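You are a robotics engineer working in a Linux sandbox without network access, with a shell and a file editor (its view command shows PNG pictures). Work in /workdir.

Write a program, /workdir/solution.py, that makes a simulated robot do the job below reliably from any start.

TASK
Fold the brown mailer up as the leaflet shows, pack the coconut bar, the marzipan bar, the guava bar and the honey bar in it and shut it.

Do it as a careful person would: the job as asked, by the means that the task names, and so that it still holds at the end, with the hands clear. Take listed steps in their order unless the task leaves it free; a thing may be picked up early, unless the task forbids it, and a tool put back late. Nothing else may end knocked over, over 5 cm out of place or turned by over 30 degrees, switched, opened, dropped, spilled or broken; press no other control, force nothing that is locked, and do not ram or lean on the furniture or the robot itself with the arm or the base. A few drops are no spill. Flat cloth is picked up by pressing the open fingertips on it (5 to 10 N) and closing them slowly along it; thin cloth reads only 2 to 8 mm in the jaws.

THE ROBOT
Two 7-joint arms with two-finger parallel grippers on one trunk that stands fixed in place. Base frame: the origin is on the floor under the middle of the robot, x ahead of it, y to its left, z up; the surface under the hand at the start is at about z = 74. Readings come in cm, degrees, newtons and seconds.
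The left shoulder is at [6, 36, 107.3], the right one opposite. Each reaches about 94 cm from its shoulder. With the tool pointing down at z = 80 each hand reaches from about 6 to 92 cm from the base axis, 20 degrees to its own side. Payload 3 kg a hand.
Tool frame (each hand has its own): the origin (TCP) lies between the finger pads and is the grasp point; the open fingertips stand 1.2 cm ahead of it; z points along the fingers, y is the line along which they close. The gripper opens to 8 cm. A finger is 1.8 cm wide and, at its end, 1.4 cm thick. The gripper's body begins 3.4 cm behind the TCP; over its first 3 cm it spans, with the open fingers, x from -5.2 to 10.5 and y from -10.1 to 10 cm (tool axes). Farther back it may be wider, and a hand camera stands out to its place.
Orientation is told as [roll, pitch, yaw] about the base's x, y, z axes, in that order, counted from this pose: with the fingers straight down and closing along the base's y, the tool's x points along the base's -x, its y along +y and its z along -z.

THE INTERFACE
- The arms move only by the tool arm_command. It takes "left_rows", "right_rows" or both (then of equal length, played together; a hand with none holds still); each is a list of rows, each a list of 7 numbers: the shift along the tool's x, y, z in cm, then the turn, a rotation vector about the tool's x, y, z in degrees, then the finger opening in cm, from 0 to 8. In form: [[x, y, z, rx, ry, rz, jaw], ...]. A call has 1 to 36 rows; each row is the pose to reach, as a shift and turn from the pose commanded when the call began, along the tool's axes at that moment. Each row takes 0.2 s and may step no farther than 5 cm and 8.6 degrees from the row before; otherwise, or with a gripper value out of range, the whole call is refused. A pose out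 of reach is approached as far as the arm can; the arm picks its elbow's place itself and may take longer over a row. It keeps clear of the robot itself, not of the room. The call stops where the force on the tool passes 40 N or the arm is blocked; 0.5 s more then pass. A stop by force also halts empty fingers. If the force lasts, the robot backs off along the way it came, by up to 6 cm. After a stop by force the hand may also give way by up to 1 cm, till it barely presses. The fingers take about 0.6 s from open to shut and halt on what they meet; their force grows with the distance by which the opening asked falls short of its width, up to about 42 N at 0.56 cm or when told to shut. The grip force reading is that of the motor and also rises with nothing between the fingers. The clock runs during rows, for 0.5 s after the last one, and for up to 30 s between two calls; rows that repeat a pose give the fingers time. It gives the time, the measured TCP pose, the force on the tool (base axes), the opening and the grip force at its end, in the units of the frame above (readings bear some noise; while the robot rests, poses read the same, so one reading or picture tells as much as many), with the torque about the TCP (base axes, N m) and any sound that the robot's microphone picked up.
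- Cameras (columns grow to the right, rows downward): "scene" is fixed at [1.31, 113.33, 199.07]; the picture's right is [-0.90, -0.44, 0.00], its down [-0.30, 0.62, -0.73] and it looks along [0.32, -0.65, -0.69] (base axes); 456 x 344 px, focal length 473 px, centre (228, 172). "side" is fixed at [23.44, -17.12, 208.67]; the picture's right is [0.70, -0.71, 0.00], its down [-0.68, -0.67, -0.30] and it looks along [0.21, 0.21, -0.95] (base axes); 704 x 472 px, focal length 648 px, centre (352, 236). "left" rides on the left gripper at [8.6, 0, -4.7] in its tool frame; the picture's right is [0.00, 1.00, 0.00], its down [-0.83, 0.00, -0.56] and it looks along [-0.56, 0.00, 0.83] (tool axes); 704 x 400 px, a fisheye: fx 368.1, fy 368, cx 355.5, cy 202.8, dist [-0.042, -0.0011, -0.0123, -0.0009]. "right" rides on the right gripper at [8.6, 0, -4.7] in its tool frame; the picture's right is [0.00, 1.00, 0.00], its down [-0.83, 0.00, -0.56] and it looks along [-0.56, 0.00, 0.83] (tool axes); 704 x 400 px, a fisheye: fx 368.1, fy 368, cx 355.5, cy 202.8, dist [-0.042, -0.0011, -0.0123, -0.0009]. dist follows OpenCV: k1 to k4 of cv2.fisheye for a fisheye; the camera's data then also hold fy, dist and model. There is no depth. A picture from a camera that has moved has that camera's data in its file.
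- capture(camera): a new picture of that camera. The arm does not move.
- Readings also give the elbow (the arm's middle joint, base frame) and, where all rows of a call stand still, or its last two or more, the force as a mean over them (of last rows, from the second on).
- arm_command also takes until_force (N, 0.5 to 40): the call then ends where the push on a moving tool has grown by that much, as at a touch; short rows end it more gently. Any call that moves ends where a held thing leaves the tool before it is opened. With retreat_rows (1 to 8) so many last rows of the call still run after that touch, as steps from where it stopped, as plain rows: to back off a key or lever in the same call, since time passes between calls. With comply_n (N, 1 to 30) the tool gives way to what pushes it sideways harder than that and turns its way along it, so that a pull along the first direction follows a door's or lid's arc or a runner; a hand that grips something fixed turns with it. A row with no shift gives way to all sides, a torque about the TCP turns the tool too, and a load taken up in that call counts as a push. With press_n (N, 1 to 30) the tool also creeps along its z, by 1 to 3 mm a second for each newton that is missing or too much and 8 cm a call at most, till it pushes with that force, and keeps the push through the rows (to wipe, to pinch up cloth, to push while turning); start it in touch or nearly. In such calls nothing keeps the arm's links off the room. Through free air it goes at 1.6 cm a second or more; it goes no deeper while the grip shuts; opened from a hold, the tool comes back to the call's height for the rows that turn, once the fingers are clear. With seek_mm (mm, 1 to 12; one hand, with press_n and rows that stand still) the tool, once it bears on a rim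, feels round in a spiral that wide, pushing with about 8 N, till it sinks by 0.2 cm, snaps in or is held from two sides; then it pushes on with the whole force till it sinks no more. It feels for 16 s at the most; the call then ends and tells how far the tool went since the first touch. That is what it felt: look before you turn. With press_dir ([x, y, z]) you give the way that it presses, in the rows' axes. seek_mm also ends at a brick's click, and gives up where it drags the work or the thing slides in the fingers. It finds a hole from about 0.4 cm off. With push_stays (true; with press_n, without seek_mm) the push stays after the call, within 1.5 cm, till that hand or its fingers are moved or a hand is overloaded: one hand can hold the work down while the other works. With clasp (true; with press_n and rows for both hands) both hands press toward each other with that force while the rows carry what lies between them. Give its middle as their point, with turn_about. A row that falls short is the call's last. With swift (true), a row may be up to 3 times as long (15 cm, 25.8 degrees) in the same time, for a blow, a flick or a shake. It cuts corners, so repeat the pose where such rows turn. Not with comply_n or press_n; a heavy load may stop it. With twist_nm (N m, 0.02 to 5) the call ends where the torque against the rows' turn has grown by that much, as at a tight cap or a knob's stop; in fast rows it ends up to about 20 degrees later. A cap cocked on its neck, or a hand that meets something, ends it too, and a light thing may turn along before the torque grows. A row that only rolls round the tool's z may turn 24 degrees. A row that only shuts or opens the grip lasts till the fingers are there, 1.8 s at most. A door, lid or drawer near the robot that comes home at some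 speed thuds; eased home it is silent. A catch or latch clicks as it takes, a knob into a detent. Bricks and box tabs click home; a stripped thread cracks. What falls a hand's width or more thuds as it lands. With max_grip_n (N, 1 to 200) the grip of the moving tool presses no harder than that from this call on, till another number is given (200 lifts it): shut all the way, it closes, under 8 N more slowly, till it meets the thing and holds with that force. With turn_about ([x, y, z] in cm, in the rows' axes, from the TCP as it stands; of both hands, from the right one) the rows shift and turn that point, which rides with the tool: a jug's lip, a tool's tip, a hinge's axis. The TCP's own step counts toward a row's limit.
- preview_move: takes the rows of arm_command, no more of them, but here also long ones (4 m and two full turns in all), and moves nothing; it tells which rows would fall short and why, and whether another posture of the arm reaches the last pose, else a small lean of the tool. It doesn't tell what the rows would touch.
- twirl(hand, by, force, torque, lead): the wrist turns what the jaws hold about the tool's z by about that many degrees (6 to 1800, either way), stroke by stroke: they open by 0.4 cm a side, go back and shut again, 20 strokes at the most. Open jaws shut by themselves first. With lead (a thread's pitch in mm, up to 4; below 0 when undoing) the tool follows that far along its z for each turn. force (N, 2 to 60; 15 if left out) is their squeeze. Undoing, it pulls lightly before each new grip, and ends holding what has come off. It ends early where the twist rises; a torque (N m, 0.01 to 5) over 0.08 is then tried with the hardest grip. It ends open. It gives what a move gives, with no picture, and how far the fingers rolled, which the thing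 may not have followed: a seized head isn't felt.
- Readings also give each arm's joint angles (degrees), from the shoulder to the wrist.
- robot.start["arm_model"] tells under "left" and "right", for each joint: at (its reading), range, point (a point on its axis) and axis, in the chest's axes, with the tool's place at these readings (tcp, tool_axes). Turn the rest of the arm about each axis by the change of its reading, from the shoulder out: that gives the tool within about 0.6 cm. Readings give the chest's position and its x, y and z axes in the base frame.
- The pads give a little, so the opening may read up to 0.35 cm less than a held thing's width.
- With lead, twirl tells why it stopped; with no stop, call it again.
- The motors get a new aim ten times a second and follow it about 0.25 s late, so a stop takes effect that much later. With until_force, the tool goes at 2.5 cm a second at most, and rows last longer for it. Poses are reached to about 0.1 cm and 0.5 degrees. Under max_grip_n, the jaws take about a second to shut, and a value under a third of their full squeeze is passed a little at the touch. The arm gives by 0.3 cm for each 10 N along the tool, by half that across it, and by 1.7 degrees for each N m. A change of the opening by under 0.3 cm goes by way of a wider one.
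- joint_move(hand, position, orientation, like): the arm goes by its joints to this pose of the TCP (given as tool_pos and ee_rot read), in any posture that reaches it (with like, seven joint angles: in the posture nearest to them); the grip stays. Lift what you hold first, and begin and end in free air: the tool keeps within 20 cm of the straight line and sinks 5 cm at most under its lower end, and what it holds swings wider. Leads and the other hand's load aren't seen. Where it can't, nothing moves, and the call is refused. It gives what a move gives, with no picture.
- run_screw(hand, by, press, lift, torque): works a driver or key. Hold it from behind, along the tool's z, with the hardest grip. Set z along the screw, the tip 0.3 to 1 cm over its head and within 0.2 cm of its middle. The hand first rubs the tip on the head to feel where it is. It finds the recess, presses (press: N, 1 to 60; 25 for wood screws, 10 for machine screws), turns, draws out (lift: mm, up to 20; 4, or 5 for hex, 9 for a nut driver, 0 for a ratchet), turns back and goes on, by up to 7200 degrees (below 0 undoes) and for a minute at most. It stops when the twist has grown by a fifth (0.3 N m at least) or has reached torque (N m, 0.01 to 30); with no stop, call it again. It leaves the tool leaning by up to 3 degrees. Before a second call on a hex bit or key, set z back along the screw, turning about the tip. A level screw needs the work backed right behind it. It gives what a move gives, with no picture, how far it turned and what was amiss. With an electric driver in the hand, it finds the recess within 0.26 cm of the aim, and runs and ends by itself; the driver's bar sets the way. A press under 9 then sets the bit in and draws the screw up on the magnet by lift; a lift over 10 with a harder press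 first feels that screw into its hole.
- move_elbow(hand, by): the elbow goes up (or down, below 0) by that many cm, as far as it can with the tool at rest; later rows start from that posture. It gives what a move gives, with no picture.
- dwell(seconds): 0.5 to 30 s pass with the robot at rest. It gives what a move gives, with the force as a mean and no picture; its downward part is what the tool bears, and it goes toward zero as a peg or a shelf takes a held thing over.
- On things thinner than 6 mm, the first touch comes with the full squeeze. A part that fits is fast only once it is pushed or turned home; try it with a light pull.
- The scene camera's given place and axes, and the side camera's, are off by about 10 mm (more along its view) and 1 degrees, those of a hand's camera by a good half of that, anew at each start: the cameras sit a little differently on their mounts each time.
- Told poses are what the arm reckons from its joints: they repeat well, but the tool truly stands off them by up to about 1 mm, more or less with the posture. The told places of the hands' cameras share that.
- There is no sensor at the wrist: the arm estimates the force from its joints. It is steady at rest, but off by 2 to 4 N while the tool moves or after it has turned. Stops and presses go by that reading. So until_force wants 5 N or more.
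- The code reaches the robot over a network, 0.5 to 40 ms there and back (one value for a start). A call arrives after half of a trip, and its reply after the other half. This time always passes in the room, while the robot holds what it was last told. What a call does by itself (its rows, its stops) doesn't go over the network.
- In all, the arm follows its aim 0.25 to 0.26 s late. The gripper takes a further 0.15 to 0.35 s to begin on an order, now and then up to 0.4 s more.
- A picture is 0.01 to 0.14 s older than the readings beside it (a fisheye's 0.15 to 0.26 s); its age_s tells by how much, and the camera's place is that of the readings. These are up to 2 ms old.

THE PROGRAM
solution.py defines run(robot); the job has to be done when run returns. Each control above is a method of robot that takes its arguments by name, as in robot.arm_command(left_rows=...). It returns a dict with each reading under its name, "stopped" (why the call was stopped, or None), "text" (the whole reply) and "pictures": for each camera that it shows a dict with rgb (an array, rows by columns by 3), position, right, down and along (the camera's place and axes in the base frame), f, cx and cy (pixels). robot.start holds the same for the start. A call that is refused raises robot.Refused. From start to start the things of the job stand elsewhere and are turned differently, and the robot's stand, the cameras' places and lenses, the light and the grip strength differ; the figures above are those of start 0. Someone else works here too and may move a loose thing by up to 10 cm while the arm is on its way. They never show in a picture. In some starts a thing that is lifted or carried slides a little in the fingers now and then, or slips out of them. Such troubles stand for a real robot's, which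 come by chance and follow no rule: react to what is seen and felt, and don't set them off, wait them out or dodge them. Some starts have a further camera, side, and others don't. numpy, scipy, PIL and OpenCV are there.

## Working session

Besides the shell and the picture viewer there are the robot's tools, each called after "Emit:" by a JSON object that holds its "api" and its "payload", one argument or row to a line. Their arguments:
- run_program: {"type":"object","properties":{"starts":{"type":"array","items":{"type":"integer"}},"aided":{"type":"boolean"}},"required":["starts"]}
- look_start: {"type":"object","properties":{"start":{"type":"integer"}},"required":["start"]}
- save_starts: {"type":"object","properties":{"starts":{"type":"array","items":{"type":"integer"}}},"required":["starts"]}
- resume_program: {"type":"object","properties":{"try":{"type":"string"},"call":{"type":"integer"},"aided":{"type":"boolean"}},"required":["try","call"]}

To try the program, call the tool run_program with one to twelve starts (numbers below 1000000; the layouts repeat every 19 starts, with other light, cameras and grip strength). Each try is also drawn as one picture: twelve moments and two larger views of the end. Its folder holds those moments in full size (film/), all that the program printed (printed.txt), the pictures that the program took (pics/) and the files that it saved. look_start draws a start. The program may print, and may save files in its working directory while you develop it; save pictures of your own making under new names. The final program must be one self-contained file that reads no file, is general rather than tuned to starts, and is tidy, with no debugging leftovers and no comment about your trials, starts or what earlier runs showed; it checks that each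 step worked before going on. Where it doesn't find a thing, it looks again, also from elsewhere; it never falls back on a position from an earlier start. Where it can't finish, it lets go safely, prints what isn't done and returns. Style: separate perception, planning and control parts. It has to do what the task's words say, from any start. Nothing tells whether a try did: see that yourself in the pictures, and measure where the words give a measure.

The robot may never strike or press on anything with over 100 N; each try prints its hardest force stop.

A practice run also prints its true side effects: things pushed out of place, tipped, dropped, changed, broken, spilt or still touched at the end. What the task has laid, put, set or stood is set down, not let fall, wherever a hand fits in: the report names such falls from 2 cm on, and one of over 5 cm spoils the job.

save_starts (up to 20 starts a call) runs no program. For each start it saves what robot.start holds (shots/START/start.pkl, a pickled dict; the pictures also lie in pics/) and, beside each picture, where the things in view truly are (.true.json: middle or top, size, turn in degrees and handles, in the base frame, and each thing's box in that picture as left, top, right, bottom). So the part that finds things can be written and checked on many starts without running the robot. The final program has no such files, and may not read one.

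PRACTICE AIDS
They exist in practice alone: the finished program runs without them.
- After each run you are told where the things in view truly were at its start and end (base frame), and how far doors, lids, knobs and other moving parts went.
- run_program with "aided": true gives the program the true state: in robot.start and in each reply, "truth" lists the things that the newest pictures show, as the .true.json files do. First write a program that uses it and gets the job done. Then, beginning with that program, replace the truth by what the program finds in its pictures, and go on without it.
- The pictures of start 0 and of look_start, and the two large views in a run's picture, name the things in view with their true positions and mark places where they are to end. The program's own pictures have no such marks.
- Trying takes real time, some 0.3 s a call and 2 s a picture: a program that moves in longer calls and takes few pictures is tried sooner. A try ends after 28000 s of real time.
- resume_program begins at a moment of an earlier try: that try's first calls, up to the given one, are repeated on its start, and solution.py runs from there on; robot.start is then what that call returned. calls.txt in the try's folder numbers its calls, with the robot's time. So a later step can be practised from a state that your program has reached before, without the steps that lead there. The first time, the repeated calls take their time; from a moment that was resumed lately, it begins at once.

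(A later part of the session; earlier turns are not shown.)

```bash
cd /workdir && cat src/a_geometry.py src/d_control.py src/e_job.py src/dbg.py
```

```text
"""Fold the brown mailer, pack the four bars in it and shut it.

The parts, in order: geometry (frames and the mailer's shape), perception (what the
hand cameras show), planning (hand paths, as plain data), control (playing paths on
the robot) and the job (steps, their checks and retries).

Lengths are in cm, angles in degrees. A frame lies on the table; the mailer's has its
origin in the middle of the base, x to the right, y toward the lid and z up.
"""
import itertools
import re
from collections import namedtuple
from functools import partial

import cv2
import numpy as np
from scipy import ndimage
from scipy.optimize import least_squares
from scipy.spatial.transform import Rotation

LEFT, RIGHT = -1, 1
SIDES = (LEFT, RIGHT)
HAND = {LEFT: "left", RIGHT: "right"}

TABLE_Z = 74.0
STAND_X = 17.0          # the robot's stand, level with the table, ends here
FACING = -90.0          # yaw of a frame whose y points away from the robot
TIP = 1.2               # the fingertips stand this far ahead of the TCP
FINGER = 1.4            # a fingertip's thickness
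HALF_FINGER = 0.9       # half its width
HALF_CARD = 0.15        # half the card's thickness
BASE_X, BASE_Y = 9.85, 5.15
WALL = 4.88             # from a wall's foot to its top crease
LID = 9.72
BAR = (6.0, 3.2, 1.7)


class Trouble(Exception):
    """A step did not work out."""


# ----------------------------------------------------------------------------
# Geometry
# ----------------------------------------------------------------------------

Pose = namedtuple("Pose", "pos rot jaw")


def vec(*values):
    return np.array(values, float)


def unit(angle):
    return vec(np.cos(np.radians(angle)), np.sin(np.radians(angle)))


def turn(*rotvec):
    return Rotation.from_rotvec(rotvec, degrees=True).as_matrix()


def wrap(angle, period=360.0):
    return (angle + period / 2) % period - period / 2


def outward(side):
    """Heading that puts a hand's camera on that hand's own side."""
    return 90.0 * side - 90.0


class Frame:
    """A place and a yaw on the table."""

    def __init__(self, x, y, yaw):
        self.xy = vec(x, y)
        self.yaw = float(yaw)
        self.origin = vec(x, y, TABLE_Z)
        self.axes = turn(0, 0, yaw)

    def world(self, points):
        return np.asarray(points, float) @ self.axes.T + self.origin

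    def local(self, points):
        return (np.asarray(points, float) - self.origin) @ self.axes

    def moved(self, x, y, yaw=0.0):
        return Frame(*self.world((x, y, 0))[:2], self.yaw + yaw)

    def near(self, other, distance, angle):
        return (np.linalg.norm(self.xy - other.xy) < distance
                and abs(wrap(self.yaw - other.yaw)) < angle)

    def hand(self, point, heading, lean=(0, 0), using=(0, 0), jaw=None):
        """The hand pose that has the fingertip spot `using` (tool x, y) at `point`.

        `heading` is the direction from the fingers to the camera, and `lean` tips the
        wrist toward this frame's x and y. A jaw of None stays as it is.
        """
        rot = self.axes @ turn(-lean[1], lean[0], 0) @ turn(0, 0, heading) @ np.diag([1.0, -1, -1])
        return Pose(self.world(point) - rot @ vec(*using, TIP), rot, jaw)

    def corner(self, point, heading, lean):
        """The pose of a shut hand that has the lowest corner of its fingertips at `point`."""
        downhill = -np.sign(self.hand(point, heading, lean).rot[2, :2])
        return self.hand(point, heading, lean, downhill * (HALF_FINGER, FINGER), 0)


Panel = namedtuple("Panel", "name parent hinge axis corners")


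def cutting_pattern():
    """The flat mailer's panels, parents first; a positive fold turns a panel inward."""
    def both(half):
        return half + [(-x, y) for x, y in reversed(half)]

    def strip(x0, y0, x1, y1):
        return [(x0, -y0), (x1, -y1), (x1, y1), (x0, y0)]

    ear = [(9.5, 5.4), (14.2, 5.4), (14.2, 8.3), (11.7, 9.68), (9.5, 9.78)]
    wing = [(8.7, 10.33), (10, 10.78), (11.2, 12.1), (12.6, 14.5), (12.65, 17.8), (8.7, 19.15)]
    tuck = [(8.2, 19.75), (8.2, 22.05), (7.93, 23.05), (7.2, 23.78), (6.2, 24.05)]
    panels = [
        Panel("base", None, (0, 0), (1, 0), both([(BASE_X, -BASE_Y), (BASE_X, BASE_Y)])),
        Panel("front", "base", (0, -BASE_Y), (-1, 0), both([(9.5, -10), (9.5, -BASE_Y)])),
        Panel("back", "base", (0, BASE_Y), (1, 0), both([(9.5, BASE_Y), (9.5, 10.03)])),
        Panel("lid", "back", (0, 10.03), (1, 0), both([(8.7, 10.03), (8.7, 19.75)])),
        Panel("tuck", "lid", (0, 19.75), (1, 0), both(tuck)),
    ]
    for side in SIDES:
        for name, parent, corners in (
                ("front ear", "front", [(x, -y) for x, y in reversed(ear)]),
                ("back ear", "back", ear),
                ("wing", "lid", wing),
                ("outer", "base", strip(BASE_X, 5.3, 14.7, 5.3)),
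                ("top", ("outer", side), strip(14.7, 5.3, 15.4, 4.85)),
                ("inner", ("top", side), strip(15.4, 4.85, 20.1, 4.6))):
            mirrored = [(side * x, y) for x, y in corners][::side]
            panels.append(Panel((name, side), parent, (side * corners[0][0], 0), (0, -side), mirrored))
    return panels


def rim_samples(corners, spacing=1.0):
    """Points along a counter-clockwise outline, and the outline's direction at each."""
    points, directions = [], []
    for start, end in zip(np.array(corners, float), np.roll(corners, -1, axis=0)):
        length = np.linalg.norm(end - start)
        count = int(np.ceil(length / spacing))
        for share in np.r_[0, np.arange(0.5, count) / count]:
            points.append([*(start + share * (end - start)), HALF_CARD])
            directions.append([*(end - start) / length, 0])
    return np.array(points), np.array(directions)


PANELS = cutting_pattern()
RIMS = [rim_samples(panel.corners) for panel in PANELS]
RIM_ENDS = np.cumsum([len(points) for points, _ in RIMS])[:-1]


class Mailer:
    """Where the mailer lies and how far each of its creases is folded."""

    def __init__(self, frame, folds=()):
        self.frame = frame
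        self.folds = {panel.name: 0.0 for panel in PANELS}
        self.folds.update(folds)

    def placed(self, frame):
        return Mailer(frame, self.folds)

    def folded(self, folds):
        return Mailer(self.frame, {**self.folds, **folds})

    def rims(self):
        """Points on all panel rims, the rims' directions and the panels' normals."""
        placing = {None: (self.frame.axes, self.frame.origin)}
        parts = []
        for panel, (points, directions) in zip(PANELS, RIMS):
            axes, origin = placing[panel.parent]
            fold = turn(*vec(*panel.axis, 0) * self.folds[panel.name])
            hinge = vec(*panel.hinge, HALF_CARD)
            axes, origin = axes @ fold, origin + axes @ (hinge - fold @ hinge)
            placing[panel.name] = axes, origin
            parts.append((points @ axes.T + origin, directions @ axes.T,
                          np.tile(axes[:, 2], (len(points), 1))))
        return [np.concatenate(column) for column in zip(*parts)]


# ----------------------------------------------------------------------------
# Control
# ----------------------------------------------------------------------------

FINGERS_DOWN = np.diag([-1.0, 1, -1])
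ROWS_PER_CALL = 36
LEAST_SPIN = {LEFT: -180.0, RIGHT: -125.0}
POSTURE = [0.0, 0.0, 20.0, 140.0, 0.0, 50.0]


def lean_and_spin(rot, side):
    """Split a hand's orientation, with the spin counted within that wrist's range."""
    axis = np.cross(rot[:, 2], [0, 0, 1])
    size = np.linalg.norm(axis)
    lean = axis / max(size, 1e-9) * np.degrees(np.arctan2(size, -rot[2, 2]))
    x = turn(*lean).T @ rot[:, 0]
    spin = np.degrees(np.arctan2(-x[1], -x[0]))
    return vec(lean[0], lean[1], (spin - LEAST_SPIN[side]) % 360 + LEAST_SPIN[side])


def pose_numbers(pose, side):
    return np.r_[pose.pos, lean_and_spin(pose.rot, side), pose.jaw]


def numbers_pose(n):
    return Pose(n[:3], turn(n[3], n[4], 0) @ turn(0, 0, n[5]) @ FINGERS_DOWN, n[6])


def command_row(start, pose):
    shift = start.rot.T @ (pose.pos - start.pos)
    rotvec = Rotation.from_matrix(start.rot.T @ pose.rot).as_rotvec(degrees=True)
    return [float(value) for value in (*shift, *rotvec, np.clip(pose.jaw, 0, 8))]


class Arms:
    """Plays planned moves and keeps track of what each hand was last told."""

    def __init__(self, robot):
        self.robot = robot
        self.reading = robot.start
        self.aim = {side: self.pose(side) for side in SIDES}
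        self.clicks = 0

    def width(self, side):
        return float(self.reading[HAND[side] + "_gripper_width"])

    def force(self, side):
        return vec(*self.reading[HAND[side] + "_force"])

    def pose(self, side):
        rot = Rotation.from_euler("xyz", self.reading[HAND[side] + "_ee_rot"], degrees=True)
        return Pose(vec(*self.reading[HAND[side] + "_tool_pos"]),
                    rot.as_matrix() @ FINGERS_DOWN, self.width(side))

    def do(self, *moves):
        """Play moves in turn; False if a guarded one touched something and ended them."""
        for move in moves:
            if not self._play(move):
                return False
            if move.settle:
                self._adopt(move.paths)
        return True

    def straighten(self, *sides):
        """Rows let the elbows drift; bring them back, with the hands in free air."""
        for side in sides:
            place, angles, joints = ([float(value) for value in self.reading[f"{HAND[side]}_{name}"]]
                                     for name in ("tool_pos", "ee_rot", "joint angles"))
            if abs(joints[2] - POSTURE[2]) < 15 and joints[5] > 0:
                continue
            try:
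                self.reading = self.robot.joint_move(hand=HAND[side], position=place, orientation=angles,
                                                     like=POSTURE + joints[6:])
            except self.robot.Refused:
                continue
            self._adopt([side])

    def _adopt(self, sides):
        for side in sides:
            self.aim[side] = self.pose(side)._replace(jaw=self.aim[side].jaw)

    def _rows(self, move):
        """Cut a move's legs into rows; the hands pass their waypoints together."""
        now = {side: pose_numbers(self.aim[side], side) for side in move.paths}
        rows = {side: [] for side in move.paths}
        for leg in range(max(map(len, move.paths.values()))):
            goal = {}
            for side, path in move.paths.items():
                pose = path[min(leg, len(path) - 1)]
                jaw = now[side][6] if pose.jaw is None else pose.jaw
                goal[side] = pose_numbers(pose._replace(jaw=jaw), side)
            changes = np.array([goal[side] - now[side] for side in goal])
            count = int(np.ceil(max(1, np.linalg.norm(changes[:, :3], axis=1).max() / move.step,
                                    np.linalg.norm(changes[:, 3:6], axis=1).max() / move.swing)))
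            for side in goal:
                rows[side] += map(numbers_pose, np.linspace(now[side], goal[side], count + 1)[1:])
            now = goal
        wait = max(move.wait, 2 * move.settle)
        return {side: poses + poses[-1:] * wait for side, poses in rows.items()}

    def _play(self, move):
        rows, options = self._rows(move), move.options
        while any(rows.values()):
            sent = {side: poses[:ROWS_PER_CALL] for side, poses in rows.items()}
            before = dict(self.aim)
            self.reading = self.robot.arm_command(**options, **{
                HAND[side] + "_rows": [command_row(before[side], pose) for pose in poses]
                for side, poses in sent.items()})
            self.aim.update({side: poses[-1] for side, poses in sent.items()})
            text, stopped = self.reading["text"], self.reading["stopped"]
            self.clicks += "click" in text
            if stopped:
                self._adopt(SIDES)
                if "left the tool" not in stopped:
                    if "until_force" in options:
                        return False
                    raise Trouble("the arm was stopped: " + stopped)
                # Card that springs off a finger ends the call too and relaxes both
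                # hands, so the idle hand is sent back to its aim with the other rows.
                row = re.search(r"stopped in row (\d+)", text)
                done = int(row.group(1)) if row else ROWS_PER_CALL
                rest = {side: poses[done:] or poses[-1:] for side, poses in rows.items()}
                rows = self._rows(Move({**before, **rest}))
                continue
            for side, poses in sent.items():
                if re.search(HAND[side] + r" hand[^\n]*short by", text):
                    self._adopt([side])
                    last = len(rows[side]) <= ROWS_PER_CALL
                    if last and np.linalg.norm(self.aim[side].pos - poses[-1].pos) > 1.0:
                        raise Trouble(f"the {HAND[side]} hand could not reach its place")
            rows = {side: poses[ROWS_PER_CALL:] for side, poses in rows.items()}
        return True


# ----------------------------------------------------------------------------
# The job
# ----------------------------------------------------------------------------

ATTEMPTS = 3
MOST_STROKES = 20
GOOD_MATCH = 0.55
FLAT_GRIP = 0.36
SURVEY_SHIFTS = ((0, 0), (8, -9), (-8, 6))


def require(condition, otherwise):
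    if not condition:
        raise Trouble(otherwise)


class Job:
    """Runs the steps in order. Each step checks its result and can be done over."""

    def __init__(self, robot):
        self.robot = robot
        self.arms = Arms(robot)
        self.cameras = {side: Camera() for side in SIDES}
        self.table = None
        self.mailer = None
        self.bars = {}
        self.slots = {}
        self.releases = {}

    @property
    def box(self):
        return self.mailer.frame

    def steps(self):
        return [
            ("find the mailer and the bars", self.survey),
            ("make room on the table", self.make_room),
            ("crease the front wall", self.crease_front),
            ("crease the back wall", self.crease_back),
            ("raise the back wall", self.raise_back),
            *[(f"{what} on the {HAND[side]}", partial(step, side)) for side in (RIGHT, LEFT)
              for what, step in (("fold the ears", self.fold_ears), ("raise the flap", self.raise_side))],
            *[(f"lock the {HAND[side]} wall", partial(self.lock_side, side)) for side in (RIGHT, LEFT)],
            *[(f"pack the {name} bar", partial(self.pack, name)) for name in BAR_TINTS],
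            ("fold the tuck flap", self.crease_tuck),
            *[(f"fold the {HAND[side]} wing", partial(self.crease_wing, side)) for side in (RIGHT, LEFT)],
            ("shut the lid", self.shut)]

    def run(self):
        steps = self.steps()
        for index, (title, step) in enumerate(steps):
            if not self.attempt(title, step):
                print("Not done:", "; ".join(title for title, _ in steps[index:]))
< truncated lines 374-399 >
...  """Play a plan's first move, and plan anew till the mailer is still where it was."""
        for _ in range(ATTEMPTS):
            before = self.box
            self.arms.do(plan()[0])
            mailer, match = fit_mailer(self.views(), self.mailer)
            if match > GOOD_MATCH and mailer.frame.near(before, 0.6, 2.5):
                break
            self.inspect()
            if self.box.near(before, 0.6, 2.5):
                self.arms.do(plan()[0])
                break
        for move in plan()[1:]:
            self.arms.do(move)

    def hold(self, kind, side):
        """Have this hand, and only this one, hold the mailer."""
        if side not in self.releases:
            if self.releases:
                self.arms.do(*kind(self.mailer, side).take)
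            else:
                self.approach(lambda: kind(self.mailer, side).take)
            self.releases[side] = kind(self.mailer, side).release
        self.release(-side)
        if kind is deep_hold and self.arms.width(side) > FLAT_GRIP:
            self.arms.do(*seat_pinch(self.box, side))
        if kind is not ear_hold:
            require(0.1 < self.arms.width(side) < 0.6, "the front wall is not flat between the fingers")
        self.mailer = self.mailer.folded({"front": 89})

    def release(self, *sides):
        for side in sides:
            self.arms.do(*self.releases.pop(side, ()))

    def hold_at_work_place(self, side):
        goal = work_place(self.table)
        self.hold(deep_hold, side)
        if not self.box.near(goal, 3, 5):
            self.arms.do(tow(goal, side))
            self.mailer = self.mailer.placed(goal)
            self.releases[side] = deep_hold(self.mailer, side).release
            self.inspect()

    # Eyes ----------------------------------------------------------------------

    def views(self, sides=SIDES):
        return [View(self.robot.capture(camera=HAND[side])["pictures"][HAND[side]], self.cameras[side],
                     self.arms.width(side)) for side in sides]

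    def inspect(self, expected=(), from_above=False):
        """Measure the mailer with the free hands' cameras; `expected` gives creases just worked on."""
        expected = dict(expected)
        mailer = self.mailer.folded(expected)
        free = [side for side in SIDES if side not in self.releases]
        from_above = from_above or mailer.folds["back"] < 45
        self.arms.do((view_from_above if from_above else view_from_front)(self.box, free))
        self.arms.straighten(*free)
        changed = list(expected) if self.releases else ["front", *expected]
        mailer, match = track_mailer(self.views(free), mailer, changed)
        require(match > GOOD_MATCH, "the mailer does not look as it should")
        self.mailer = mailer

    def confirm(self, name, usual, least):
        self.inspect({name: usual})
        require(self.mailer.folds[name] > least, "the fold did not stay")

    def look_for_bars(self, names):
        missing = list(names)
        for move in itertools.chain(*map(survey_moves, SURVEY_SHIFTS)):
            if missing:
                self.arms.do(move)
                missing = self.note_bars(self.views(), missing)
        require(not missing, "not in sight: the bar of " + " and of ".join(missing))

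    def note_bars(self, views, names):
        """Remember where the views show these bars; returns the names of those not shown."""
        found = {name: best_bar(find_bar(view, name) for view in views) for name in names}
        self.bars.update({name: bar for name, bar in found.items() if bar})
        return [name for name, bar in found.items() if not bar]

    # Steps ---------------------------------------------------------------------

    def survey(self):
        for shift in SURVEY_SHIFTS:
            views = []
            for move in survey_moves(shift):
                self.arms.do(move)
                views += self.views()
            mailer = search_mailer(views[-2:], Mailer(Frame(54, -6, 0)), (26, 34), 180)
            mailer, match = fit_mailer(views, mailer, calibrate=True)
            if match > 0.75:
                break
        require(match > 0.75, "the flat mailer is not in sight")
        self.arms.do(view_from_above(mailer.frame, SIDES))
        views += self.views()
        self.mailer, _ = fit_mailer(views, mailer, calibrate=True)
        self.table = find_table(views)
        require(self.table, "the table's edge is not in sight")
        self.look_for_bars(self.note_bars(views, BAR_TINTS))

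    def pick(self, name):
        """Pick a bar up, checking its place from just above it; returns the hand that has it."""
        for _ in range(2 * ATTEMPTS):
            bar = self.bars[name]
            side = side_of(bar, self.box, self.table)
            self.arms.do(*reach_bar(bar, side, self.arms.aim))
            if self.note_bars(self.views([side]), [name]):
                self.look_for_bars([name])
                self.arms.do(*reach_bar(self.bars[name], side, self.arms.aim))
            if np.linalg.norm(self.bars[name].frame.xy - bar.frame.xy) < 1.5:
                bar = self.bars[name]
                require(self.arms.do(*pick_bar(bar, side)), "the fingers met something beside the bar")
                self.check_grip(name, side)
                return side
        raise Trouble("the bar does not stay in one place")

    def check_grip(self, name, side):
        require(abs(self.arms.width(side) - self.bars[name].size[1]) < 0.6, "the bar is not between the fingers")

    def set_down(self, name, side, moves):
        for move in moves[:2]:
            self.arms.do(move)
            self.check_grip(name, side)
        self.arms.do(*moves[2:])

    def make_room(self):
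        for name in sorted(self.bars, key=lambda name: -abs(self.bars[name].frame.xy[1])):
            if is_in_the_way(self.bars[name].frame.xy, self.box, self.table):
                side = self.pick(name)
                bar, others = self.bars[name], [bar for other, bar in self.bars.items() if other != name]
                place = parking_place(bar, others, self.box, self.table)
                self.set_down(name, side, park_bar(bar, place, side))
                self.bars[name] = bar._replace(frame=place)

    def slide_to_edge(self):
        self.inspect()
        for _ in range(MOST_STROKES):
            if is_at_edge(self.box, self.table):
                return
            self.approach(lambda: slide_stroke(self.box, self.table))
            self.mailer = self.mailer.placed(next_stop(self.box, self.table))
            self.inspect()
        raise Trouble("the mailer does not slide to the table's edge")

    def crease_front(self):
        self.slide_to_edge()
        self.arms.do(*crease_front(self.box))
        self.confirm("front", 50, 25)

    def crease_back(self):
        self.hold_at_work_place(LEFT)
        self.arms.do(*crease_back(self.box))
        self.release(LEFT)
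        self.confirm("back", 25, 15)

    def raise_back(self):
        self.arms.do(*raise_back(self.box))
        self.confirm("back", 65, 50)

    def fold_ears(self, side):
        self.hold_at_work_place(-side)
        self.arms.do(*fold_ears(self.box, side))
        ears = ("front ear", side), ("back ear", side)
        self.inspect(dict.fromkeys(ears, 85), from_above=True)
        require(all(self.mailer.folds[ear] > 55 for ear in ears), "an ear did not stay folded")

    def raise_side(self, side):
        self.hold_at_work_place(-side)
        self.arms.do(*raise_side(self.box, side))
        self.confirm(("outer", side), 25, 14)

    def lock_side(self, side):
        self.hold(ear_hold if side == RIGHT else deep_hold, -side)
        self.arms.do(*roll_side(self.box, side))
        self.mailer = self.mailer.folded(dict.fromkeys(
            ["front", "back", *((name, side) for name in ("front ear", "back ear", "outer", "top", "inner"))], 89))
        self.confirm(("outer", side), 89, 80)

    def pack(self, name):
        self.release(*SIDES)
        self.inspect()
        side = self.pick(name)
        slot = next(x * side for x in (OUTER_SLOT, INNER_SLOT, -OUTER_SLOT, -INNER_SLOT)
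                    if x * side not in self.slots.values())
        self.set_down(name, side, pack_bar(self.bars[name], self.box, slot, side))
        self.slots[name] = slot

    def crease_tuck(self):
        self.inspect()
        self.hold(leaning_hold, LEFT)
        self.arms.do(*crease_tuck(self.box))
        self.confirm("tuck", 45, 25)

    def crease_wing(self, side):
        self.release(side)
        self.hold(leaning_hold if side == RIGHT else frontal_hold, -side)
        self.arms.do(*crease_wing(self.box, side))
        self.confirm(("wing", side), 95, 75)

    def shut(self):
        self.release(*SIDES)
        self.inspect()
        self.arms.do(*shut_lid(self.box))
        self.mailer = self.mailer.folded({"tuck": 90})
        self.confirm("lid", 88, 75)
        for move in press_lid(self.box):
            self.arms.do(move)
        self.confirm("lid", 90, 86)


def run(robot):
    Job(robot).run()


# ---- development only ----
import builtins, pickle, os, sys, traceback, time
def print(*a, **k):
    with open('log.txt', 'a') as f: builtins.print(*a, file=f, **k)
np.set_printoptions(precision=1, suppress=True, linewidth=200)
LONG = {'front wall': 'front', 'back wall': 'back', 'lid': 'lid', 'tuck flap': 'tuck'}
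for s_ in SIDES:
    for a_, b_ in (('front ear', 'front ear'), ('back ear', 'back ear'), ('outer wall', 'outer'), ('wall top', 'top'), ('inner wall', 'inner'), ('lid wing', 'wing')):
        LONG[HAND[s_] + ' ' + a_] = (b_, s_)
def short(n): return n[0].upper() if isinstance(n, str) else HAND[n[1]][0] + ''.join(w[0] for w in n[0].split())
def fmt(a): return '[' + ','.join(f'{x:.1f}' for x in a) + ']'
class Spy:
    def __init__(s, robot):
        s.r = robot; s.start = robot.start; s.Refused = robot.Refused; s.n = 0; s.T = {}; s.age = {}; s.see(robot.start)
    def see(s, r):
        for t in r.get('truth') or []: s.T[t['name']] = t; s.age[t['name']] = s.n
        return r
    def capture(s, **k): s.n += 1; return s.see(s.r.capture(**k))
    def __getattr__(s, name):
        def call(**k):
            s.n += 1; r = s.see(getattr(s.r, name)(**k))
            odd = [l.split(' (the readings')[0].split('; the commanded')[0][:130] for l in r['text'].split('\n') if not l.startswith(('clock', 'left_', 'right_', 'chest', 'left joints', 'right joints')) and 'stops so far' not in l and 'mean' not in l]
            if odd: print('  !!', s.n, odd)
            return r
        return call
    def frame(s):
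        m = s.T.get('brown mailer')
        if not m: return None
        d = [wrap(np.degrees(np.arctan2(t['axis'][1], t['axis'][0])) - m['yaw'], 90) for n, t in s.T.items() if 'axis' in t and abs(t['axis'][2]) < .03 and 'ear' not in n and 'wing' not in n and s.age[n] == s.age['brown mailer']]
        return Frame(*m['centre'][:2], m['yaw'] + np.mean(d + [0]))
    def folds(s): return {LONG[n[13:]]: t['now'] for n, t in s.T.items() if 'now' in t}
def rel(a, b): return fmt([*a.local(b.origin)[:2], wrap(b.yaw - a.yaw)])
class Stop(Exception): pass
def run(robot):
    global require, track_mailer
    spy = Spy(robot); job = Job(spy); arms = job.arms; first = 0
    if STATE:
        first, spy.n, d, aim = pickle.loads(STATE); arms.aim = {s: Pose(*p) for s, p in aim.items()}
        job.table = Frame(*d['table']); job.mailer = Mailer(Frame(*d['box']), d['folds']); job.slots = d['slots']
        job.bars = {n: Bar(Frame(*f), z, 0) for n, (f, z) in d['bars'].items()}
        for s, (m, g) in d['cams'].items(): job.cameras[s].mount, job.cameras[s].grey = m, g
        job.releases = {s: [Move({h: [Pose(*p) for p in ps] for h, ps in m['paths'].items()}, m['step'], m['swing'], m['wait'], m['settle'], **m['options']) for m in ms] for s, ms in d['rel'].items()}
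    f3 = lambda f: (*f.xy, f.yaw)
    def save(i):
        if job.table: pickle.dump((i, spy.n, dict(table=f3(job.table), box=f3(job.box), folds=job.mailer.folds, slots=job.slots, bars={n: (f3(b.frame), b.size) for n, b in job.bars.items()}, cams={s: (c.mount, c.grey) for s, c in job.cameras.items()},
            rel={s: [{**vars(m), 'paths': {h: list(map(tuple, ps)) for h, ps in m.paths.items()}} for m in ms] for s, ms in job.releases.items()}), {s: tuple(p) for s, p in arms.aim.items()}), open(f'state{i}.pkl', 'wb'))
    do0 = arms.do; last = {}
    def do(*moves):
        for i, m in enumerate(moves):
            try: ok = do0(m)
            finally:
                if job.mailer:
                    F = spy.frame(); fo = spy.folds(); ch = ' '.join(f'{short(k)}={v:.0f}' for k, v in fo.items() if abs(v - last.get(k, 0)) > 1.5); last.update({k: v for k, v in fo.items() if abs(v - last.get(k, 0)) > 1.5})
                    print(f'    .{spy.n}/{i}', *[f"{HAND[s][0]}{np.round(arms.force(s) @ job.box.axes).astype(int).tolist()}j{arms.width(s):.2f}".replace(' ', '') for s in SIDES], rel(job.box, F) if F else '', ch)
            if not ok: return False
        return True
    arms.do = do
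    tm0 = track_mailer
    def track_mailer(views, mailer, changed):
        t = time.process_time(); M, q = tm0(views, mailer, changed); F = spy.frame(); fo = spy.folds()
        pickle.dump(([({**v.picture, 'rgb': cv2.imencode('.png', v.picture['rgb'])[1]}, v.camera.mount, v.camera.grey) for v in views], f3(mailer.frame), mailer.folds, changed, F and f3(F), fo), open(f'look{spy.n:03d}.pkl', 'wb'))
        print(f'  look {spy.n} q={q:.2f} {time.process_time()-t:.0f}s moved', rel(mailer.frame, M.frame), 'err ' + rel(F, M.frame) if F else '', *[f'{short(k)}={v:.0f}' + (f'({fo[k]:.0f})' if k in fo else '') for k, v in M.folds.items() if k in changed or abs(v - fo.get(k, mailer.folds[k])) > 5])
        return M, q
    if LENIENT:
        def require(c, o):
            if not c: print('  FAILED CHECK', o)
    try:
        for i, (title, step) in list(enumerate(job.steps()))[first:LAST + 1]:
            save(i); print(f'== {i} {title} call {spy.n} t={arms.reading["clock"]:.0f}')
            if STRICT and 'room' not in title and 'pack' not in title: step()
            elif not job.attempt(title, step): print('GAVE UP'); break
            if i == 0: print('  table', fmt(f3(job.table)), 'box', fmt(f3(job.box)))
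            if 'pack' in title and spy.frame(): print('  bars', *[n[0] + fmt([*spy.frame().local(t['centre']), wrap(t['yaw'] - spy.frame().yaw - 90, 180)]) for n, t in spy.T.items() if n[:-4] in job.slots])
        else: save(i + 1); print('== end call', spy.n, 't', arms.reading['clock'])
    except Exception as e:
        print('TROUBLE ' + str(e)[:90] if isinstance(e, Trouble) else ''.join(l for l in traceback.format_exc().splitlines(1) if '^^' not in l)[-600:]); spy.capture(camera='left'); spy.capture(camera='right')
    print('  folds', *[f'{short(k)}={v:.0f}' for k, v in spy.folds().items() if abs(v) > 1.5])
```

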